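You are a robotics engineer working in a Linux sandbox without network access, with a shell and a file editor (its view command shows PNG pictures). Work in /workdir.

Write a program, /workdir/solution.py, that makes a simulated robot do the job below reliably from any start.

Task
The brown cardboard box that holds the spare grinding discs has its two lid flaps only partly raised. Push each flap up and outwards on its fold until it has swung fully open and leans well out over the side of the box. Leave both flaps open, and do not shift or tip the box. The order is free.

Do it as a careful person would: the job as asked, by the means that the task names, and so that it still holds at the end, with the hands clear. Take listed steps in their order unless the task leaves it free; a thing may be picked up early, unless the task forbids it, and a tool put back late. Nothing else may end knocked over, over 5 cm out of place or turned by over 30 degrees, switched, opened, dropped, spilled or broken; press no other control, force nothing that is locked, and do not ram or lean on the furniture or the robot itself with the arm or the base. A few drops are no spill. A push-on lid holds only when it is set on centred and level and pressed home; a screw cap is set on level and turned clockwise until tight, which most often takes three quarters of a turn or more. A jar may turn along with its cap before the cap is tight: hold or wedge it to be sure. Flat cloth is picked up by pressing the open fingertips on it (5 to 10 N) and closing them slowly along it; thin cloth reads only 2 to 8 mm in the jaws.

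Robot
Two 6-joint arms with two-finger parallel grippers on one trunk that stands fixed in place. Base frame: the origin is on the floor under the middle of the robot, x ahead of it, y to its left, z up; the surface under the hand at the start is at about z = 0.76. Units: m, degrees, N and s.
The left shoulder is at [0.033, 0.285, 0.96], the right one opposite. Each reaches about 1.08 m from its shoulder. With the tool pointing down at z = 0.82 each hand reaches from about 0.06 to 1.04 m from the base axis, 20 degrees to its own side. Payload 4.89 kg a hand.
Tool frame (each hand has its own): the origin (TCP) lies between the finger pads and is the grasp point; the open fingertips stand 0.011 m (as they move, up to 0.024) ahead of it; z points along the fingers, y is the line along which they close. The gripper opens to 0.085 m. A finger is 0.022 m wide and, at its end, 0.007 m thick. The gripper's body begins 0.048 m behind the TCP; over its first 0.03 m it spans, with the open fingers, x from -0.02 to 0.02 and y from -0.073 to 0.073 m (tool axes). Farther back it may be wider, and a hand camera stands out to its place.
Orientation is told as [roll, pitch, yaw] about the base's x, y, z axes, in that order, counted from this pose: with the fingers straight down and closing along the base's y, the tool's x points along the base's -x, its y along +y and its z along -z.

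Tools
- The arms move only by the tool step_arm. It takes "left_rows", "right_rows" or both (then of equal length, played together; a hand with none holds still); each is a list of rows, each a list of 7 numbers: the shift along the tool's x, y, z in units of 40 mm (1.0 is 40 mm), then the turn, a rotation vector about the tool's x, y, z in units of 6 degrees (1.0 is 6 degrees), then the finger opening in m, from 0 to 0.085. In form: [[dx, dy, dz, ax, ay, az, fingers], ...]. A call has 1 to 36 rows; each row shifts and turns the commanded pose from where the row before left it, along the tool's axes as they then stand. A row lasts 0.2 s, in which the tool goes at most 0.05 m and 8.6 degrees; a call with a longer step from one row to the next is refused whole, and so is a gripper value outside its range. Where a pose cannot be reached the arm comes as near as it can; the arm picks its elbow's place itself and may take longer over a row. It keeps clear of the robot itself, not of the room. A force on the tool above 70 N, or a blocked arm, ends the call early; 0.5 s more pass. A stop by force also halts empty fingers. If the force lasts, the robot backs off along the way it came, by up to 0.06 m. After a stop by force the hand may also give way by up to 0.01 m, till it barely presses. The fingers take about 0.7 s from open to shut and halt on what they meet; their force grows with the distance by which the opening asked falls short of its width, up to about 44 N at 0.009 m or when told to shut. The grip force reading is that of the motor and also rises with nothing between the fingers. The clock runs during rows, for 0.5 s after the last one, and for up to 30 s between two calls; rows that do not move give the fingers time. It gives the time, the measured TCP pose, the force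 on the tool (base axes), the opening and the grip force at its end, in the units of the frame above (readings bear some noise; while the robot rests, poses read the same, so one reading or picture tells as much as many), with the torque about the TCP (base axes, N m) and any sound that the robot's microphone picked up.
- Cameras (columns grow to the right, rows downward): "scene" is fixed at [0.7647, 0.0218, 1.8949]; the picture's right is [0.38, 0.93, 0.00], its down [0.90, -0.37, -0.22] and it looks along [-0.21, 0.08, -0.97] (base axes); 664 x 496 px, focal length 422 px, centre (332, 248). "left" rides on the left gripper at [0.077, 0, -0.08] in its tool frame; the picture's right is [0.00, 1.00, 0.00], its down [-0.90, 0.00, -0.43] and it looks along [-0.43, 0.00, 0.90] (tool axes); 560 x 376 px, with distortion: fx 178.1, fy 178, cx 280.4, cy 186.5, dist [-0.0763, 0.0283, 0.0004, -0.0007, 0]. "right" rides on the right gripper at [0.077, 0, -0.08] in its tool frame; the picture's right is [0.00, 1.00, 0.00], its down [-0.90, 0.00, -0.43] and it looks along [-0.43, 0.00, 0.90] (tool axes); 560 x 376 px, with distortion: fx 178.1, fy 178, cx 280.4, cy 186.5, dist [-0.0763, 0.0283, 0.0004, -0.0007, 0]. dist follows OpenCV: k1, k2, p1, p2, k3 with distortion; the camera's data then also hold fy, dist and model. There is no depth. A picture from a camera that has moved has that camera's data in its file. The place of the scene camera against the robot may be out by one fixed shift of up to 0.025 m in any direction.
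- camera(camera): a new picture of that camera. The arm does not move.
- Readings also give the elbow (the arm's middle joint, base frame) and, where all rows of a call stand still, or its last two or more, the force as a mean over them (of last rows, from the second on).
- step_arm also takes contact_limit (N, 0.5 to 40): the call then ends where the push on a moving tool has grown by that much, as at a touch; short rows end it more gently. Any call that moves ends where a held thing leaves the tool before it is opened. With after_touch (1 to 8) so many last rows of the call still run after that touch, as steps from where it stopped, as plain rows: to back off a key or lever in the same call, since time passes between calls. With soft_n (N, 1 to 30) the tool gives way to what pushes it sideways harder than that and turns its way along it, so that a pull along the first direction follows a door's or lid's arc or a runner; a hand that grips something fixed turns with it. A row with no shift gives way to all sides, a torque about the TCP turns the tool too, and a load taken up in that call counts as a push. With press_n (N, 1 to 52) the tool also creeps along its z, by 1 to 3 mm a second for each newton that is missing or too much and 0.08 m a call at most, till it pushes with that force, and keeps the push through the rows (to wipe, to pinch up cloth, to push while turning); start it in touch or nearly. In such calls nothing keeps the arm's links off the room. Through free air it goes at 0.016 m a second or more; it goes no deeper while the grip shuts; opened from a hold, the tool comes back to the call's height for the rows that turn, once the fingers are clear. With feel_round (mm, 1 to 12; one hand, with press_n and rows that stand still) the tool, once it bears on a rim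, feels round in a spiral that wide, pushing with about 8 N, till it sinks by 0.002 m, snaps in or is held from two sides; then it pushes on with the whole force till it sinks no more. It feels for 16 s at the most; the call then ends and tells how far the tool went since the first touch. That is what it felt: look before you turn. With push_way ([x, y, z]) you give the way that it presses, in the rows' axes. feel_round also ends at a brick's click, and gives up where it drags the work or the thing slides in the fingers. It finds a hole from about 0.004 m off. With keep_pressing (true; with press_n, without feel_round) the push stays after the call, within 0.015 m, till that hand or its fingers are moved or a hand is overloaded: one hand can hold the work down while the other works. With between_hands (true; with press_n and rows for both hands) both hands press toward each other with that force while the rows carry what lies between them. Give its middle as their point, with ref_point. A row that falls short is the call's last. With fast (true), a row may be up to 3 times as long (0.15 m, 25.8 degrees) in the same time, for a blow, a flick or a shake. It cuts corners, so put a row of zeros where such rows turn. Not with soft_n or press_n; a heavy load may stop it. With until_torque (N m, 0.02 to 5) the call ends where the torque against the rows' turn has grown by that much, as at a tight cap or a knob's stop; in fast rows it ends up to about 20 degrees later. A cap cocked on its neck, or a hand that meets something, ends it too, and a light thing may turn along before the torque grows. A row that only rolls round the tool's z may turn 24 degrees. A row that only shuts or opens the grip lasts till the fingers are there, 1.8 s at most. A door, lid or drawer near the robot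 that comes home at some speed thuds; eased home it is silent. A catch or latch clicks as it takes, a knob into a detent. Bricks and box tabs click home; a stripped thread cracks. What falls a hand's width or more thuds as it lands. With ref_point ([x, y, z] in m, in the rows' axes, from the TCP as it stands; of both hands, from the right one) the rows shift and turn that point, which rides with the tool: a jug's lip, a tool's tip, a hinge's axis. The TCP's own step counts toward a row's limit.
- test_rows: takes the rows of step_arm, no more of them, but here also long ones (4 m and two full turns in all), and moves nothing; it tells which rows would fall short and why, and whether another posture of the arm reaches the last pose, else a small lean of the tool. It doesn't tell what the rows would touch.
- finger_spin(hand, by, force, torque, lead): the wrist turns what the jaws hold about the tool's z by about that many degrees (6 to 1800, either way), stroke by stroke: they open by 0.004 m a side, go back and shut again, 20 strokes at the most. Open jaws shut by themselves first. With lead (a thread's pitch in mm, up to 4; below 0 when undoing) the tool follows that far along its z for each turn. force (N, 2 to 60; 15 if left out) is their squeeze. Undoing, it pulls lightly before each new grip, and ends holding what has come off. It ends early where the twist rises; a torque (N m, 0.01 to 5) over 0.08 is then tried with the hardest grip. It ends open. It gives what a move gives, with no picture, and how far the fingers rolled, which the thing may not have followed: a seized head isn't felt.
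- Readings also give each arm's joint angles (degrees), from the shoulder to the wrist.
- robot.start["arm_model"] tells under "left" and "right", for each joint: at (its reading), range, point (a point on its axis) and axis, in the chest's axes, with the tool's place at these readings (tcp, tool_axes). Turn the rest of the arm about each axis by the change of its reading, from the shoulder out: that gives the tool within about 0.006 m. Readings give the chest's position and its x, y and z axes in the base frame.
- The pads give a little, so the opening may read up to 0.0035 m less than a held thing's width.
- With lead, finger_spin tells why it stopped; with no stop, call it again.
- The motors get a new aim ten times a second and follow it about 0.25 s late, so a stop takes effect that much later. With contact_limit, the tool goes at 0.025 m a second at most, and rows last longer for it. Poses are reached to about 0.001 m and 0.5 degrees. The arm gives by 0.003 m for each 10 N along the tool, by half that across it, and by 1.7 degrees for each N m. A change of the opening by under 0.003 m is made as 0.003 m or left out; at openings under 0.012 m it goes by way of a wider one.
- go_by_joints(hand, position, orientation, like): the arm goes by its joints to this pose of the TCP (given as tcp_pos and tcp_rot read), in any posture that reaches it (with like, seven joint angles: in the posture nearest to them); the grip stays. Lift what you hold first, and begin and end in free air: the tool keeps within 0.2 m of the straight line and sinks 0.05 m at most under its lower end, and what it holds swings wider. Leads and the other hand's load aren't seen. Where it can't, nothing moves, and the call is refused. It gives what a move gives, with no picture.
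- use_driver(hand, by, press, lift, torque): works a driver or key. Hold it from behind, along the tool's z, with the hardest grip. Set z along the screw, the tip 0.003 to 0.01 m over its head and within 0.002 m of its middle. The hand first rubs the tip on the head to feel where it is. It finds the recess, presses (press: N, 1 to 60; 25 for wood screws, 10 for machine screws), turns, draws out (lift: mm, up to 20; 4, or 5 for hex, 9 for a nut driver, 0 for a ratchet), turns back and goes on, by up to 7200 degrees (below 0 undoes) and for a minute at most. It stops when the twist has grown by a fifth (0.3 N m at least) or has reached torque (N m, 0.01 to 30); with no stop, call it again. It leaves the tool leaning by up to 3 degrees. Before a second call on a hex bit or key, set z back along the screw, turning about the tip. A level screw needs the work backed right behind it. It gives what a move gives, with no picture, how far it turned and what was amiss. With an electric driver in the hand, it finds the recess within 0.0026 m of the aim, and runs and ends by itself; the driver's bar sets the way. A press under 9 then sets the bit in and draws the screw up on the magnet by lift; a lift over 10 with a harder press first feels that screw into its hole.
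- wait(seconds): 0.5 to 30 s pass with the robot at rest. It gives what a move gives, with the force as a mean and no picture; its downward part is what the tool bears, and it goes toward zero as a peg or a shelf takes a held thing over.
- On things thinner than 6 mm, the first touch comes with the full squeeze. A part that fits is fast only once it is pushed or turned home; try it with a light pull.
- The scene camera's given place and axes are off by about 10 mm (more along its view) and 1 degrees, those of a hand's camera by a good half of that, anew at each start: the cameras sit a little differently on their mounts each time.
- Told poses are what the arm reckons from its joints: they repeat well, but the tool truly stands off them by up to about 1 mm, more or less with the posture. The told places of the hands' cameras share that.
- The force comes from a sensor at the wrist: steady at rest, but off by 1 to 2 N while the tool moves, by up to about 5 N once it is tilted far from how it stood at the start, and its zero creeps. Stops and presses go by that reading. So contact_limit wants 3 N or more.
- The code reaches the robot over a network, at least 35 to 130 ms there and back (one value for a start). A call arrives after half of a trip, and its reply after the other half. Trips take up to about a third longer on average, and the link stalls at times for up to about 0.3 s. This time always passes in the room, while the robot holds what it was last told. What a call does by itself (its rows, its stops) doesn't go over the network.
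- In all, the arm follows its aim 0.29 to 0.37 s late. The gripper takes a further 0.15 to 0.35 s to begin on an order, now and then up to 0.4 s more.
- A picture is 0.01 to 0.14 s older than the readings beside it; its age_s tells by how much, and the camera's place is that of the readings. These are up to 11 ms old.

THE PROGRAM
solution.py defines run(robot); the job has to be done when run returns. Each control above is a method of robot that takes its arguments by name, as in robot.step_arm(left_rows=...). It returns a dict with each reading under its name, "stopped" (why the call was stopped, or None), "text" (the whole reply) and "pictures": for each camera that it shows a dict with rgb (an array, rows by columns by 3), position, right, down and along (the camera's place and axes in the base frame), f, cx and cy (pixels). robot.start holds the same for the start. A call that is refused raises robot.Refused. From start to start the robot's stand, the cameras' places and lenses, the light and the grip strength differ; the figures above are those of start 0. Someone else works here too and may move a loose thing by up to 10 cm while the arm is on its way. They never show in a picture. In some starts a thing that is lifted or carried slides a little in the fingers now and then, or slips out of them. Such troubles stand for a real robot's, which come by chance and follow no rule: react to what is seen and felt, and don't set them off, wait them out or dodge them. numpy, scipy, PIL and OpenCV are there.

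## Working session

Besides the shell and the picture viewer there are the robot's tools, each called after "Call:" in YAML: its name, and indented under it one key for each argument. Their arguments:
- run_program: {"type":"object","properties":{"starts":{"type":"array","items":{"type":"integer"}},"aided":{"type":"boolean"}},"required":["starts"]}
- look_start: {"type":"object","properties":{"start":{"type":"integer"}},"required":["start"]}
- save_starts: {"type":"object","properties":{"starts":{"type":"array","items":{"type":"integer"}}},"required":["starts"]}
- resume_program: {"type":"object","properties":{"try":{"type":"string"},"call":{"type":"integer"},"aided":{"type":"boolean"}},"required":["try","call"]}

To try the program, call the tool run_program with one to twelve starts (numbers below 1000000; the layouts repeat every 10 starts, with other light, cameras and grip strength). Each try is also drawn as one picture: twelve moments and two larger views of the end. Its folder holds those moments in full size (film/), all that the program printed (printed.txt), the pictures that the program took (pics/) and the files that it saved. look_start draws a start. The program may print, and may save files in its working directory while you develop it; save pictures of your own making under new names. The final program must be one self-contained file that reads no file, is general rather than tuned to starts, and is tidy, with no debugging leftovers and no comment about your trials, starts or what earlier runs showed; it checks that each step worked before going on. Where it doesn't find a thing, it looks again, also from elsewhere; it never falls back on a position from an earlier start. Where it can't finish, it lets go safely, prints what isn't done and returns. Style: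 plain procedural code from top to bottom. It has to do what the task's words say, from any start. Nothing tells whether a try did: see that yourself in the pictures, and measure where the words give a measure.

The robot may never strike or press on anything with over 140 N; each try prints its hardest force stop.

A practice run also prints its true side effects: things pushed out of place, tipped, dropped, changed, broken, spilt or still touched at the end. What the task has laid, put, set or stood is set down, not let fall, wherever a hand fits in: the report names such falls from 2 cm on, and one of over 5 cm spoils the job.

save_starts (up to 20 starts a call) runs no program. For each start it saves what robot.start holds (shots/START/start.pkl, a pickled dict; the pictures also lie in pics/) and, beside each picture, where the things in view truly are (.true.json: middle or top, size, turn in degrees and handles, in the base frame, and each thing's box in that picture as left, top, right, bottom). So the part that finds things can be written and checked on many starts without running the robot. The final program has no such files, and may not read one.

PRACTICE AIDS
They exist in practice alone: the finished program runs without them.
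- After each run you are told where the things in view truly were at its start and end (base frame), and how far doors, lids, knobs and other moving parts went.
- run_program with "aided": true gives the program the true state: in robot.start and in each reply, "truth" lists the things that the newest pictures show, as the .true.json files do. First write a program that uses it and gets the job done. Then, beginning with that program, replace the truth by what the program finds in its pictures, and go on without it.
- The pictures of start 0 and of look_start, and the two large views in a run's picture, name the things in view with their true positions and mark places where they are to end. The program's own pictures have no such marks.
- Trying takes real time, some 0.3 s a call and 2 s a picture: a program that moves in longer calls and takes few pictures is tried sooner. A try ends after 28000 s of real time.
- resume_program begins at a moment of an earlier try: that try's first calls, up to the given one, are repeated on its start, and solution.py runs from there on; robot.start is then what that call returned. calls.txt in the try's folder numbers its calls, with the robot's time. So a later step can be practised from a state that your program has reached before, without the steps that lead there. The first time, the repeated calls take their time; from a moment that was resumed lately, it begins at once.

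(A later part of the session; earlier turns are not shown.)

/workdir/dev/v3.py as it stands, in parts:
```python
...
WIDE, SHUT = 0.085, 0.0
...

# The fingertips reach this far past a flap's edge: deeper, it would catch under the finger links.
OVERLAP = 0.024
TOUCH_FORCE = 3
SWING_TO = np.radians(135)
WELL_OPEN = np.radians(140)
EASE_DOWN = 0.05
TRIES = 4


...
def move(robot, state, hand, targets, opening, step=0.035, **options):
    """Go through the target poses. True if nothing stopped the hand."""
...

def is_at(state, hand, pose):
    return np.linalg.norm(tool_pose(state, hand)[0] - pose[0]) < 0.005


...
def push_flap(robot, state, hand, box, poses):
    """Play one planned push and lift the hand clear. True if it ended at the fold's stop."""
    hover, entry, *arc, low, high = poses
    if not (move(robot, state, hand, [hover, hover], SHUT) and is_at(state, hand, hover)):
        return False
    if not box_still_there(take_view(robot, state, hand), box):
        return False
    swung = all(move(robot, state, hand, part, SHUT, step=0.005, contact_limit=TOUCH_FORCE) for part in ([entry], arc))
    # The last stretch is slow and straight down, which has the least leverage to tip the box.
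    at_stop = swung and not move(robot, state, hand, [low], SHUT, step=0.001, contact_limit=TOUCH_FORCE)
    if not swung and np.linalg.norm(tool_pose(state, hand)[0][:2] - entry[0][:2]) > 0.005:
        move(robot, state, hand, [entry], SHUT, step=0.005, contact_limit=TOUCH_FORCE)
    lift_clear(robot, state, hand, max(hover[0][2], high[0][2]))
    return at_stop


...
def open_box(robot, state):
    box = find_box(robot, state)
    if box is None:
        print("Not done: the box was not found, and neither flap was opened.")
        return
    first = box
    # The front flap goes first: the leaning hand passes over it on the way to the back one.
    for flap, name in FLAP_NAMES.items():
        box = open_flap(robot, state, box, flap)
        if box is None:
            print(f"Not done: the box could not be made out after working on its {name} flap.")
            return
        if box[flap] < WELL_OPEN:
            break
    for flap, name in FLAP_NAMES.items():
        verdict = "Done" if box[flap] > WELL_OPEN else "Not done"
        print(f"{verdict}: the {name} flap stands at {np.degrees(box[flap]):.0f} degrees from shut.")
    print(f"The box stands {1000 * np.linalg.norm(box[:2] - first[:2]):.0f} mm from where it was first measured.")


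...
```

Call:
run_program:
  starts: [3,7]
  aided: true

```text
start 3: the program ran to its end; ended at 144 s after 84 calls; force stops 0; side effects: none; picture: runs/013_start3/film.png
truly, at the start (base frame, m): front box flap middle [0.744, 0.081, 1.02], turned to 60.0 degrees (shut 0.0, open 150.0); back box flap middle [0.888, 0.064, 1.02], turned to 60.0 degrees (shut 0.0, open 150.0); bench grinder switch middle [0.441, -0.076, 0.888], turned to 0.0 degrees (shut 0.0, open 60.0); grinding wheel middle [0.39, -0.24, 0.868], turned to 0.0 degrees (shut 0.0, open 360.0); left tool rest middle [0.337, -0.243, 0.834], turned to 0.0 degrees (shut 0.0, open 20.0); spindle lock button middle [0.439, 0.071, 0.844], slid to -0.0 (shut 0.0, open 0.003); bench grinder middle [0.494, -0.217, 0.862], turned -90.0 degrees
truly, at the end (base frame, m): front box flap middle [0.682, 0.088, 1.002], turned to 150.0 degrees (shut 0.0, open 150.0); back box flap middle [0.95, 0.057, 1.002], turned to 150.0 degrees (shut 0.0, open 150.0)
truly, parts that move: front box flap turns from 0 (shut) to 150 (open) degrees: 60 at the start, 60 to 150 on the way, 150 at the end; back box flap turns from 0 (shut) to 150 (open) degrees: 60 at the start, 59.8 to 150 on the way, 150 at the end; bench grinder switch turns from 0 (shut) to 60 (open) degrees: 0 at the start, 0 to 0 on the way, 0 at the end; grinding wheel turns from 0 (shut) to 360 (open) degrees: 0 at the start, 0 to 0 on the way, 0 at the end; left tool rest turns from 0 (shut) to 20 (open) degrees: 0 at the start, 0 to 0 on the way, 0 at the end; spindle lock button slides from 0 (shut) to 3 (open) mm: -0 at the start, -0 to -0 on the way, -0 at the end; drill chuck turns from 0 (shut) to 360 (open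) degrees: 0 at the start, 0 to 0 on the way, 0 at the end; drill torque collar turns from 0 (shut) to 120 (open) degrees: 0 at the start, 0 to 0 on the way, 0 at the end
lookout 1 [0.814, 0.074, 0.968, -0.113, 0.202, 0.252, 0.105, 1.06, 1.065]
lookout 2 [0.813, 0.07, 0.976, -0.108, 0.197, 0.249, 0.1, 1.04, 1.068]
lookout 3 [0.824, 0.077, 0.96, -0.113, 0.203, 0.255, 0.102, 1.055, 1.077]
lookout 4 [0.805, 0.066, 0.978, -0.11, 0.199, 0.247, 0.104, 1.057, 1.067]
lookout 5 [0.817, 0.071, 0.972, -0.103, 0.199, 0.249, 0.1, 1.053, 1.076]
round 0 [0.813, 0.073, 0.98, -0.117, 0.188, 0.248, 0.092, 1.035, 1.093]
round 1 [0.813, 0.072, 0.979, -0.116, 0.188, 0.247, 0.093, 1.038, 1.099]
round 2 [0.812, 0.071, 0.981, -0.116, 0.187, 0.247, 0.092, 1.035, 1.092]
box ([0.8124, 0.071, 0.9812, 0.1875, 0.2472, 0.0923], [-6.7, 59.3, 62.6])
hover near 0.40 far 0.23 True
46 left 18 rows lim 3 t 74.3 pos [0.8094, 0.1011, 1.0611] rot [-1.0, -4.9, -6.6] F [0.0, -0.5, 0.8] STOP: 
47 left 33 rows lim 3 t 81.6 pos [0.6788, 0.116, 1.0598] rot [-1.0, -5.0, -6.6] F [0.1, -0.5, 0.3] STOP: 
48 left 36 rows lim 3 t 87.3 pos [0.679, 0.1157, 1.0373] rot [-1.0, -5.0, -6.6] F [0.2, -0.4, 1.5] STOP: stopped in row 26 
round 0 [0.817, 0.07, 0.976, -0.113, 0.181, 0.246, 0.097, 2.633, 1.083]
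round 1 [0.817, 0.069, 0.977, -0.114, 0.183, 0.246, 0.097, 2.629, 1.074]
round 2 [0.816, 0.069, 0.977, -0.112, 0.183, 0.249, 0.095, 2.597, 1.08]
box ([0.8162, 0.069, 0.9767, 0.1831, 0.2488, 0.0952], [-6.4, 148.8, 61.9])
hover near 0.48 far 0.21 True
74 left 17 rows lim 3 t 118.0 pos [0.8255, 0.0987, 1.0553] rot [-4.0, -29.7, -6.3] F [0.3, -0.4, 1.9] STOP: 
75 left 31 rows lim 3 t 124.9 pos [0.9466, 0.0859, 1.0505] rot [-4.0, -29.6, -6.9] F [0.3, -0.2, 1.6] STOP: 
76 left 36 rows lim 3 t 130.6 pos [0.9466, 0.0859, 1.0279] rot [-4.0, -29.6, -6.9] F [-0.4, -0.3, 2.0] STOP: stopped in row 25 
round 0 [0.815, 0.07, 0.972, -0.114, 0.179, 0.247, 0.098, 2.625, 2.653]
box ([0.815, 0.0703, 0.9719, 0.1788, 0.2471, 0.0976], [-6.5, 150.4, 152.0])
Done: the front flap stands at 150 degrees from shut.
Done: the back flap stands at 152 degrees from shut.
The box stands 3 mm from where it was first measured.

start 7: the program ran to its end; ended at 143 s after 85 calls; force stops 0; side effects: none; picture: runs/013_start7/film.png
truly, at the start (base frame, m): front box flap middle [0.744, -0.019, 1.02], turned to 60.0 degrees (shut 0.0, open 150.0); back box flap middle [0.888, -0.036, 1.02], turned to 60.0 degrees (shut 0.0, open 150.0); bench grinder switch middle [0.441, -0.176, 0.888], turned to 0.0 degrees (shut 0.0, open 60.0); grinding wheel middle [0.39, -0.34, 0.868], turned to 0.0 degrees (shut 0.0, open 360.0); bench grinder middle [0.494, -0.317, 0.862], turned -90.0 degrees; left tool rest middle [0.337, -0.343, 0.834], turned to 0.0 degrees (shut 0.0, open 20.0)
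truly, at the end (base frame, m): front box flap middle [0.682, -0.012, 1.002], turned to 150.0 degrees (shut 0.0, open 150.0); back box flap middle [0.95, -0.043, 1.002], turned to 150.0 degrees (shut 0.0, open 150.0)
truly, parts that move: front box flap turns from 0 (shut) to 150 (open) degrees: 60 at the start, 60 to 150 on the way, 150 at the end; back box flap turns from 0 (shut) to 150 (open) degrees: 60 at the start, 59.8 to 150 on the way, 150 at the end; bench grinder switch turns from 0 (shut) to 60 (open) degrees: 0 at the start, 0 to 0 on the way, 0 at the end; grinding wheel turns from 0 (shut) to 360 (open) degrees: 0 at the start, 0 to 0 on the way, 0 at the end; left tool rest turns from 0 (shut) to 20 (open) degrees: 0 at the start, 0 to 0 on the way, 0 at the end; spindle lock button slides from 0 (shut) to 3 (open) mm: -0 at the start, -0 to -0 on the way, -0 at the end; drill chuck turns from 0 (shut) to 360 (open) degrees: 0 at the start, 0 to 0 on the way, 0 at the end; grinding disc turns from 0 (shut) to 360 (open) degrees: -0 at the start, -0 to -0 on the way, -0 at the end
lookout 1 [0.818, -0.024, 0.979, -0.109, 0.196, 0.252, 0.092, 1.035, 1.056]
lookout 2 [0.813, -0.025, 0.985, -0.107, 0.193, 0.248, 0.094, 1.048, 1.034]
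lookout 3 [0.814, -0.024, 0.976, -0.11, 0.193, 0.25, 0.094, 1.028, 1.056]
lookout 4 [0.814, -0.022, 0.986, -0.107, 0.192, 0.248, 0.091, 1.025, 1.063]
lookout 5 [0.815, -0.018, 0.959, -0.117, 0.202, 0.256, 0.115, 1.108, 1.104]
round 0 [0.814, -0.025, 0.98, -0.107, 0.189, 0.25, 0.094, 1.062, 1.096]
round 1 [0.816, -0.026, 0.981, -0.106, 0.193, 0.25, 0.093, 1.048, 1.06]
round 2 [0.816, -0.026, 0.982, -0.106, 0.194, 0.249, 0.093, 1.057, 1.043]
box ([0.816, -0.026, 0.9816, 0.1939, 0.2493, 0.0934], [-6.1, 60.6, 59.8])
hover near 0.55 far 0.24 True
47 right 17 rows lim 3 t 73.3 pos [0.8033, -0.0558, 1.0658] rot [4.6, -8.9, -6.2] F [-0.1, 0.1, 0.7] STOP: 
48 right 35 rows lim 3 t 81.0 pos [0.6701, -0.0434, 1.06] rot [4.6, -8.9, -6.2] F [0.5, 0.6, 0.3] STOP: 
49 right 36 rows lim 3 t 86.8 pos [0.6716, -0.0434, 1.0373] rot [4.6, -8.9, -6.2] F [0.6, 0.4, 1.3] STOP: stopped in row 26 
round 0 [0.818, -0.027, 0.977, -0.111, 0.184, 0.25, 0.096, 2.619, 1.101]
round 1 [0.82, -0.027, 0.975, -0.113, 0.189, 0.251, 0.097, 2.612, 1.057]
round 2 [0.821, -0.026, 0.976, -0.112, 0.19, 0.251, 0.096, 2.613, 1.056]
box ([0.8209, -0.0265, 0.9762, 0.1896, 0.2506, 0.0961], [-6.4, 149.7, 60.5])
hover near 0.50 far 0.22 True
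75 right 17 rows lim 3 t 117.7 pos [0.8253, -0.0561, 1.0552] rot [10.8, -28.1, -6.5] F [-0.6, 1.0, 0.5] STOP: 
76 right 31 rows lim 3 t 124.6 pos [0.9471, -0.0768, 1.0499] rot [10.8, -28.1, -6.5] F [-0.6, 0.7, 0.5] STOP: 
77 right 36 rows lim 3 t 129.5 pos [0.9473, -0.0745, 1.0323] rot [10.8, -28.2, -6.5] F [-0.6, 0.9, 1.9] STOP: stopped in row 22 
round 0 [0.817, -0.027, 0.977, -0.112, 0.183, 0.249, 0.096, 2.614, 2.591]
box ([0.8172, -0.027, 0.9766, 0.1834, 0.2492, 0.0959], [-6.4, 149.8, 148.4])
Done: the front flap stands at 150 degrees from shut.
Done: the back flap stands at 148 degrees from shut.
The box stands 2 mm from where it was first measured.
```

```bash
cd /workdir && mk(){ (cat dev/v3.py dev/logwrap.txt; echo "$1"; cat dev/fault.txt) > solution.py; }; mk 'CASE=""; SHIFTS={1:[-0.06,0.07,0], 4:[-0.025,0.0,0]}; FALSE_STOPS={2:5, 5:7}'
```

```text
(no output)
```

Call:
run_program:
  starts: [4]
  aided: true

```text
start 4: the program ran to its end; ended at 156 s after 98 calls; force stops 0; side effects: none; picture: runs/014_start4/film.png
truly, at the start (base frame, m): front box flap middle [0.744, -0.019, 1.02], turned to 60.0 degrees (shut 0.0, open 150.0); back box flap middle [0.888, -0.036, 1.02], turned to 60.0 degrees (shut 0.0, open 150.0); bench grinder switch middle [0.441, -0.176, 0.888], turned to 0.0 degrees (shut 0.0, open 60.0); grinding wheel middle [0.39, -0.34, 0.868], turned to 0.0 degrees (shut 0.0, open 360.0); bench grinder middle [0.494, -0.317, 0.862], turned -90.0 degrees; drill direction switch middle [0.445, 0.182, 0.809], slid to 0.0 (shut 0.0, open 0.005); spindle lock button middle [0.439, -0.029, 0.844], slid to -0.0 (shut 0.0, open 0.003); wet grinder switch middle [0.592, -0.567, 0.972], turned to -0.0 degrees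 (shut 0.0, open 40.0); drill trigger middle [0.419, 0.166, 0.793], slid to -0.0 (shut 0.0, open 0.008); wire wheel middle [0.39, -0.453, 0.868], turned to 0.0 degrees (shut 0.0, open 360.0); drill torque collar middle [0.468, 0.113, 0.79], turned to 0.0 degrees (shut 0.0, open 120.0); electric drill middle [0.392, 0.2, 0.797], turned -90.0 degrees; angle grinder switch middle [0.358, 0.02, 0.817], slid to -0.0 (shut 0.0, open 0.009); left tool rest middle [0.337, -0.343, 0.834], turned to 0.0 degrees (shut 0.0, open 20.0); drill chuck middle [0.471, 0.079, 0.79], turned to 0.0 degrees (shut 0.0, open 360.0); left tool rest wing nut middle [0.337, -0.319, 0.826], turned to 0.0 degrees (shut 0.0, open 180.0)
truly, at the end (base frame, m): front box flap middle [0.682, -0.012, 1.002], turned to 150.0 degrees (shut 0.0, open 150.0); back box flap middle [0.95, -0.043, 1.002], turned to 150.0 degrees (shut 0.0, open 150.0)
truly, parts that move: front box flap turns from 0 (shut) to 150 (open) degrees: 60 at the start, 60 to 150 on the way, 150 at the end; back box flap turns from 0 (shut) to 150 (open) degrees: 60 at the start, 59.8 to 150 on the way, 150 at the end; bench grinder switch turns from 0 (shut) to 60 (open) degrees: 0 at the start, 0 to 0 on the way, 0 at the end; grinding wheel turns from 0 (shut) to 360 (open) degrees: 0 at the start, 0 to 0 on the way, 0 at the end; drill direction switch slides from 0 (shut) to 5 (open) mm: 0 at the start, 0 to 0 on the way, 0 at the end; spindle lock button slides from 0 (shut) to 3 (open) mm: -0 at the start, -0 to -0 on the way, -0 at the end; wet grinder switch turns from 0 (shut) to 40 (open) degrees: -0 at the start, -0 to -0 on the way, -0 at the end; drill trigger slides from 0 (shut) to 8 (open) mm: -0 at the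 start, -0 to -0 on the way, -0 at the end
lookout 1 [0.807, -0.028, 0.979, -0.105, 0.184, 0.25, 0.107, 1.301, 1.06]
box ([0.812, -0.0277, 0.9817, 0.1905, 0.2531, 0.0935], [-6.3, 59.0, 63.7])
   estimate shifted by [-0.06, 0.07, 0]
hover near -0.02 far 0.32 False
box ([0.8167, -0.0275, 0.981, 0.1922, 0.2539, 0.0935], [-6.4, 59.7, 62.9])
hover near 0.38 far 0.25 True
27 right 18 rows lim 3 t 41.0 pos [0.8044, -0.0587, 1.0624] rot [4.5, -9.0, -6.0] F [0.0, 0.1, 0.7] STOP: 
28 right 22 rows lim 3 t 46.2 pos [0.7178, -0.0468, 1.0764] rot [4.9, -8.8, -6.6] F [-0.4, 0.0, 0.2] STOP: 
   false stop
29 right 18 rows lim 3 t 50.5 pos [0.8043, -0.0584, 1.0619] rot [4.4, -8.5, -6.4] F [-0.3, 0.7, 0.4] STOP: 
box ([0.8144, -0.0265, 0.978, 0.1913, 0.2519, 0.1017], [-6.2, 98.3, 62.1])
hover near 0.45 far 0.27 True
39 right 17 rows lim 3 t 66.7 pos [0.745, -0.0489, 1.0805] rot [-0.2, 0.1, -6.5] F [-0.2, -0.1, 0.4] STOP: 
40 right 22 rows lim 3 t 71.8 pos [0.667, -0.0409, 1.0625] rot [-0.2, 0.1, -6.4] F [-0.1, -0.1, 0.7] STOP: 
41 right 36 rows lim 3 t 77.4 pos [0.6674, -0.0412, 1.0404] rot [-0.2, 0.1, -6.5] F [0.3, 0.4, 1.0] STOP: stopped in row 25 
box ([0.8172, -0.0284, 0.9782, 0.1859, 0.252, 0.0976], [-6.3, 149.8, 63.0])
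   estimate shifted by [-0.025, 0.0, 0]
hover near 0.24 far 0.46 False
box ([0.8171, -0.0286, 0.9778, 0.186, 0.252, 0.0991], [-6.2, 149.3, 62.6])
hover near 0.51 far 0.19 True
70 right 17 rows lim 3 t 105.1 pos [0.82, -0.0638, 1.0603] rot [10.9, -28.4, -6.3] F [-0.7, 1.1, 0.7] STOP: 
71 right 25 rows lim 3 t 110.8 pos [0.9219, -0.0748, 1.0683] rot [10.6, -27.9, -6.1] F [-1.0, 0.7, 0.9] STOP: 
   false stop
72 right 21 rows lim 3 t 115.8 pos [0.82, -0.0635, 1.0598] rot [10.7, -28.1, -6.1] F [-0.5, 0.9, 0.8] STOP: 
box ([0.819, -0.0282, 0.978, 0.1925, 0.2516, 0.0949], [-6.2, 150.3, 112.2])
hover near 0.41 far 0.15 True
88 right 17 rows lim 3 t 132.7 pos [0.8898, -0.0712, 1.0681] rot [10.8, -28.1, -6.4] F [-0.6, 1.3, 1.0] STOP: 
89 right 14 rows lim 3 t 136.3 pos [0.9465, -0.077, 1.052] rot [10.5, -28.2, -5.9] F [-0.9, 0.7, 0.8] STOP: 
90 right 36 rows lim 3 t 141.4 pos [0.9464, -0.0773, 1.0322] rot [10.5, -28.2, -5.9] F [-2.0, 1.2, 1.6] STOP: stopped in row 23 
box ([0.8162, -0.0279, 0.9781, 0.1852, 0.2517, 0.0965], [-6.2, 149.9, 148.7])
Done: the front flap stands at 150 degrees from shut.
Done: the back flap stands at 149 degrees from shut.
The box stands 95 mm from where it was first measured.
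```

```bash
cd /workdir && mk(){ (cat dev/v3.py dev/logwrap.txt; echo "$1"; cat dev/fault.txt) > solution.py; }; mk 'CASE="blind"; SHIFTS={1:[-0.05,0.0,0]}; FALSE_STOPS={}'
```

```text
(no output)
```

Call:
run_program:
  starts: [101]
  aided: true

```text
start 101: the program ran to its end; ended at 113 s after 60 calls; force stops 0; side effects: none; picture: runs/015_start101/film.png
truly, at the start (base frame, m): front box flap middle [0.744, -0.019, 1.02], turned to 60.0 degrees (shut 0.0, open 150.0); back box flap middle [0.888, -0.036, 1.02], turned to 60.0 degrees (shut 0.0, open 150.0); bench grinder switch middle [0.441, -0.176, 0.888], turned to 0.0 degrees (shut 0.0, open 60.0)
truly, at the end (base frame, m): front box flap middle [0.682, -0.012, 1.002], turned to 150.0 degrees (shut 0.0, open 150.0); back box flap middle [0.95, -0.043, 1.002], turned to 150.0 degrees (shut 0.0, open 150.0)
truly, parts that move: front box flap turns from 0 (shut) to 150 (open) degrees: 60 at the start, 47.3 to 150 on the way, 150 at the end; back box flap turns from 0 (shut) to 150 (open) degrees: 60 at the start, 59.8 to 150 on the way, 150 at the end; bench grinder switch turns from 0 (shut) to 60 (open) degrees: 0 at the start, 0 to 0 on the way, 0 at the end; spindle lock button slides from 0 (shut) to 3 (open) mm: -0 at the start, -0 to -0 on the way, -0 at the end; drill chuck turns from 0 (shut) to 360 (open) degrees: 0 at the start, 0 to 0 on the way, 0 at the end; grinding disc turns from 0 (shut) to 360 (open) degrees: -0 at the start, -0 to -0 on the way, -0 at the end; drill torque collar turns from 0 (shut) to 120 (open) degrees: 0 at the start, 0 to 0 on the way, 0 at the end; angle grinder switch slides from 0 (shut) to 9 (open) mm: -0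 at the start, -0 to -0 on the way, -0 at the end
lookout 1 [0.81, -0.028, 0.97, -0.111, 0.2, 0.255, 0.1, 1.067, 1.074]
box ([0.8115, -0.0254, 0.9707, 0.1951, 0.2598, 0.0972], [-6.3, 60.3, 63.1])
   estimate shifted by [-0.05, 0.0, 0]
16 right 17 rows lim 3 t 24.4 pos [0.7496, -0.0554, 1.0554] rot [-0.1, 0.0, -6.3] F [0.0, 0.5, 0.1] STOP: 
17 right 33 rows lim 3 t 31.6 pos [0.6156, -0.0409, 1.0519] rot [0.4, 0.0, -6.3] F [0.0, 0.3, 0.5] STOP: 
18 right 36 rows lim 3 t 39.5 pos [0.6156, -0.0406, 1.016] rot [-0.1, 0.0, -6.3] F [-0.4, 0.3, 0.2] STOP: 
19 right 14 rows lim 3 t 42.9 pos [0.6158, -0.0407, 1.0025] rot [-0.1, 0.0, -6.3] F [-0.7, -0.1, 0.4] STOP: 
box ([0.8135, -0.0242, 0.9696, 0.194, 0.2605, 0.0971], [-6.8, 48.4, 63.5])
32 right 17 rows lim 3 t 61.0 pos [0.8187, -0.0574, 1.0457] rot [4.8, -9.0, -6.8] F [-0.2, -0.4, 0.7] STOP: 
33 right 36 rows lim 3 t 68.8 pos [0.6655, -0.0406, 1.0511] rot [4.8, -9.0, -6.8] F [0.2, 0.1, 0.7] STOP: 
34 right 36 rows lim 3 t 71.9 pos [0.6651, -0.0406, 1.0414] rot [4.8, -8.9, -6.8] F [0.1, -0.2, 0.9] STOP: stopped in row 13 
box ([0.816, -0.0269, 0.9686, 0.1902, 0.2578, 0.1004], [-6.7, 149.1, 63.1])
50 right 18 rows lim 3 t 88.9 pos [0.8216, -0.0627, 1.0532] rot [11.1, -28.0, -6.5] F [0.7, 0.0, 0.7] STOP: 
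51 right 30 rows lim 3 t 95.5 pos [0.9459, -0.0781, 1.0466] rot [11.1, -27.9, -6.5] F [0.4, 0.1, 0.8] STOP: 
52 right 36 rows lim 3 t 99.6 pos [0.9454, -0.078, 1.0319] rot [11.1, -28.0, -6.5] F [-0.6, 0.1, 1.9] STOP: stopped in row 17 
box ([0.8151, -0.0266, 0.9682, 0.1893, 0.2579, 0.0995], [-6.6, 149.3, 150.0])
Done: the front flap stands at 149 degrees from shut.
Done: the back flap stands at 150 degrees from shut.
The box stands 54 mm from where it was first measured.
```

```bash
cd /workdir && cp dev/v3.py dev/v4.py && python3 - <<'EOF'
p='dev/v4.py'
s=open(p).read()
def rep(a,b):
    global s
    assert s.count(a)==1,(a,s.count(a))
    s=s.replace(a,b)
rep('''# The fingertips reach this far past a flap's edge: deeper, it would catch under the finger links.
OVERLAP = 0.024
TOUCH_FORCE = 3
SWING_TO = np.radians(135)
WELL_OPEN = np.radians(140)
EASE_DOWN = 0.05
TRIES = 4
''','''# The fingertips reach this far past a flap's edge, which keeps it on the pads, below the wider links.
OVERLAP = 0.024
# A flap is swung to this angle, then eased down by at most this much until its stop is felt.
SWING_TO = np.radians(135)
EASE_DOWN = 0.05
TOUCH_FORCE = 3
WELL_OPEN = np.radians(145)
TRIES = 4
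''')
rep('''def is_at(state, hand, pose):
''','''def feel_through(robot, state, hand, targets, step=0.005):
    """Go slowly through the target poses with shut fingers. True if the hand met no resistance."""
    return move(robot, state, hand, targets, SHUT, step, contact_limit=TOUCH_FORCE)


def is_at(state, hand, pose):
''')
rep('''    swung = all(move(robot, state, hand, part, SHUT, step=0.005, contact_limit=TOUCH_FORCE) for part in ([entry], arc))
''','''    swung = feel_through(robot, state, hand, [entry]) and feel_through(robot, state, hand, arc)
''')
rep("not move(robot, state, hand, [low], SHUT, step=0.001, contact_limit=TOUCH_FORCE)","not feel_through(robot, state, hand, [low], step=0.001)")
rep("        move(robot, state, hand, [entry], SHUT, step=0.005, contact_limit=TOUCH_FORCE)\n","        feel_through(robot, state, hand, [entry])\n")
rep('''        if box[flap] < WELL_OPEN:
            break
''','''        if box[flap] < SWING_TO:
            break
''')
open(p,'w').write(s)
EOF
cp dev/v4.py solution.py; python3 -m pyflakes solution.py 2>&1 | head; awk 'length>110{print FILENAME": "FNR": "length}' solution.py; sed -n '/^# -* pushing/,$p' solution.py
```

```text
python3.13: No module named pyflakes
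solution.py: 435: 112
solution.py: 588: 114
# ---------------------------------------------------------------- pushing


def pushing_axes(heading, lean, along):
    """Tool axes that lean towards the heading, rolled so that the fingers lie flat to the fold."""
    pointing = np.sin(lean) * heading - np.cos(lean) * UP
    closing = unit(along - (along @ pointing) * pointing)
    return np.column_stack([np.cross(closing, pointing), closing, pointing])


def touching_place(box, flap, axes, angle):
    """Where the TCP is when the shut fingers touch the flap's inside near its free edge."""
    out = box_axes(box)[0] * (1 if flap == FAR else -1)
    to_edge = np.sin(angle) * UP - np.cos(angle) * out
    inward = -np.sin(angle) * out - np.cos(angle) * UP
    edge = box[:3] + out * box[WIDTH] / 2 + box[DEPTH] * to_edge
    pointing = axes[:, 2]
    if pointing @ inward <= 0:
        # The fingertip meets the flap's face.
        tip = edge - OVERLAP * to_edge
    else:
        # The flap leans over the fingertip, and its free edge meets the finger's side.
        tip = edge + OVERLAP * pointing
        inward = unit(inward - (inward @ pointing) * pointing)
    return tip + inward * (np.abs(inward @ axes[:, :2]) @ FINGERTIP_HALF) - FINGERTIP_AHEAD * pointing


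def plan_push(robot, state, hand, box, flap):
    """Poses for one push with the most upright hand that reaches them all, or None."""
    across, along = box_axes(box)
    out = across * (1 if flap == FAR else -1)
    heading = unit((box[:3] + out * box[WIDTH] / 2 - SHOULDER * [1, SIDE[hand], 1]) * [1, 1, 0])
    gap = box[WIDTH] - box[DEPTH] * (np.cos(box[NEAR]) + np.cos(box[FAR]))
    clearance = min(0.03, gap / 2 - FINGERTIP_HALF[0])
    angles = np.linspace(min(box[flap], SWING_TO - 0.2), SWING_TO, 9)
    for share, lean in itertools.product((0.12, 0.3), range(0, 56, 5)):
        aside = along * SIDE[hand] * share * box[LENGTH]
        axes = pushing_axes(heading, np.radians(lean), along)
        arc = [touching_place(box, flap, axes, angle) + aside for angle in angles]
        entry = arc[0] - clearance * out
        places = [entry + 0.085 * UP, entry, *arc, arc[-1] - EASE_DOWN * UP, arc[-1] + 0.08 * UP]
        with_margin = [(place + 0.015 * heading, axes) for place in places]
        rows = make_rows(tool_pose(state, hand), with_margin, SHUT, step=1.0, turn=180)
        if "fall short" not in robot.test_rows(**{hand + "_rows": rows})["text"]:
            return [(place, axes) for place in places]
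    return None


def lift_clear(robot, state, hand, height):
    place, axes = tool_pose(state, hand)
    if place[2] < height:
        move(robot, state, hand, [(np.r_[place[:2], height], axes)], SHUT, step=0.015)


def push_flap(robot, state, hand, box, poses):
    """Play one planned push and lift the hand clear. True if it ended at the fold's stop."""
    hover, entry, *arc, low, high = poses
    if not (move(robot, state, hand, [hover, hover], SHUT) and is_at(state, hand, hover)):
        return False
    if not box_still_there(take_view(robot, state, hand), box):
        return False
    swung = feel_through(robot, state, hand, [entry]) and feel_through(robot, state, hand, arc)
    # The last stretch is slow and straight down, which has the least leverage to tip the box.
    at_stop = swung and not feel_through(robot, state, hand, [low], step=0.001)
    if not swung and np.linalg.norm(tool_pose(state, hand)[0][:2] - entry[0][:2]) > 0.005:
        feel_through(robot, state, hand, [entry])
    lift_clear(robot, state, hand, max(hover[0][2], high[0][2]))
    return at_stop


def open_flap(robot, state, box, flap):
    """Push until the stop was felt and the pictures show the flap well open. Returns the box as last seen."""
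    for _ in range(TRIES):
        hand = working_hand(box)
        if not stand_back(robot, state, other_hand(hand), box[:3] + 0.03 * UP):
            break
        poses = plan_push(robot, state, hand, box, flap)
        if poses is None:
            print(f"The {FLAP_NAMES[flap]} flap is out of reach.")
            break
        at_stop = push_flap(robot, state, hand, box, poses)
        expected = box.copy()
        if at_stop:
            expected[flap] = WELL_OPEN
        box = measure_box(robot, state, expected)
        if box is None or (at_stop and box[flap] > WELL_OPEN):
            break
    return box


def open_box(robot, state):
    box = find_box(robot, state)
    if box is None:
        print("Not done: the box was not found, and neither flap was opened.")
        return
    first = box
    # The front flap goes first: the leaning hand passes over it on the way to the back one.
    for flap, name in FLAP_NAMES.items():
        box = open_flap(robot, state, box, flap)
        if box is None:
            print(f"Not done: the box could not be made out after working on its {name} flap.")
            return
        if box[flap] < SWING_TO:
            break
    for flap, name in FLAP_NAMES.items():
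        verdict = "Done" if box[flap] > WELL_OPEN else "Not done"
        print(f"{verdict}: the {name} flap stands at {np.degrees(box[flap]):.0f} degrees from shut.")
    print(f"The box stands {1000 * np.linalg.norm(box[:2] - first[:2]):.0f} mm from where it was first measured.")


def run(robot):
    state = {"reading": robot.start, "offsets": {name: np.zeros(6) for name in CAMERA_DOUBT}}
    try:
        open_box(robot, state)
    except robot.Refused as refusal:
        print(f"Not done: the robot refused a call, so the flaps may not be open ({refusal}).")
    for hand in SIDE:
        lift_clear(robot, state, hand, BENCH_Z + 0.4)
        stand_back(robot, state, hand, LOOKOUTS[0][1])
```

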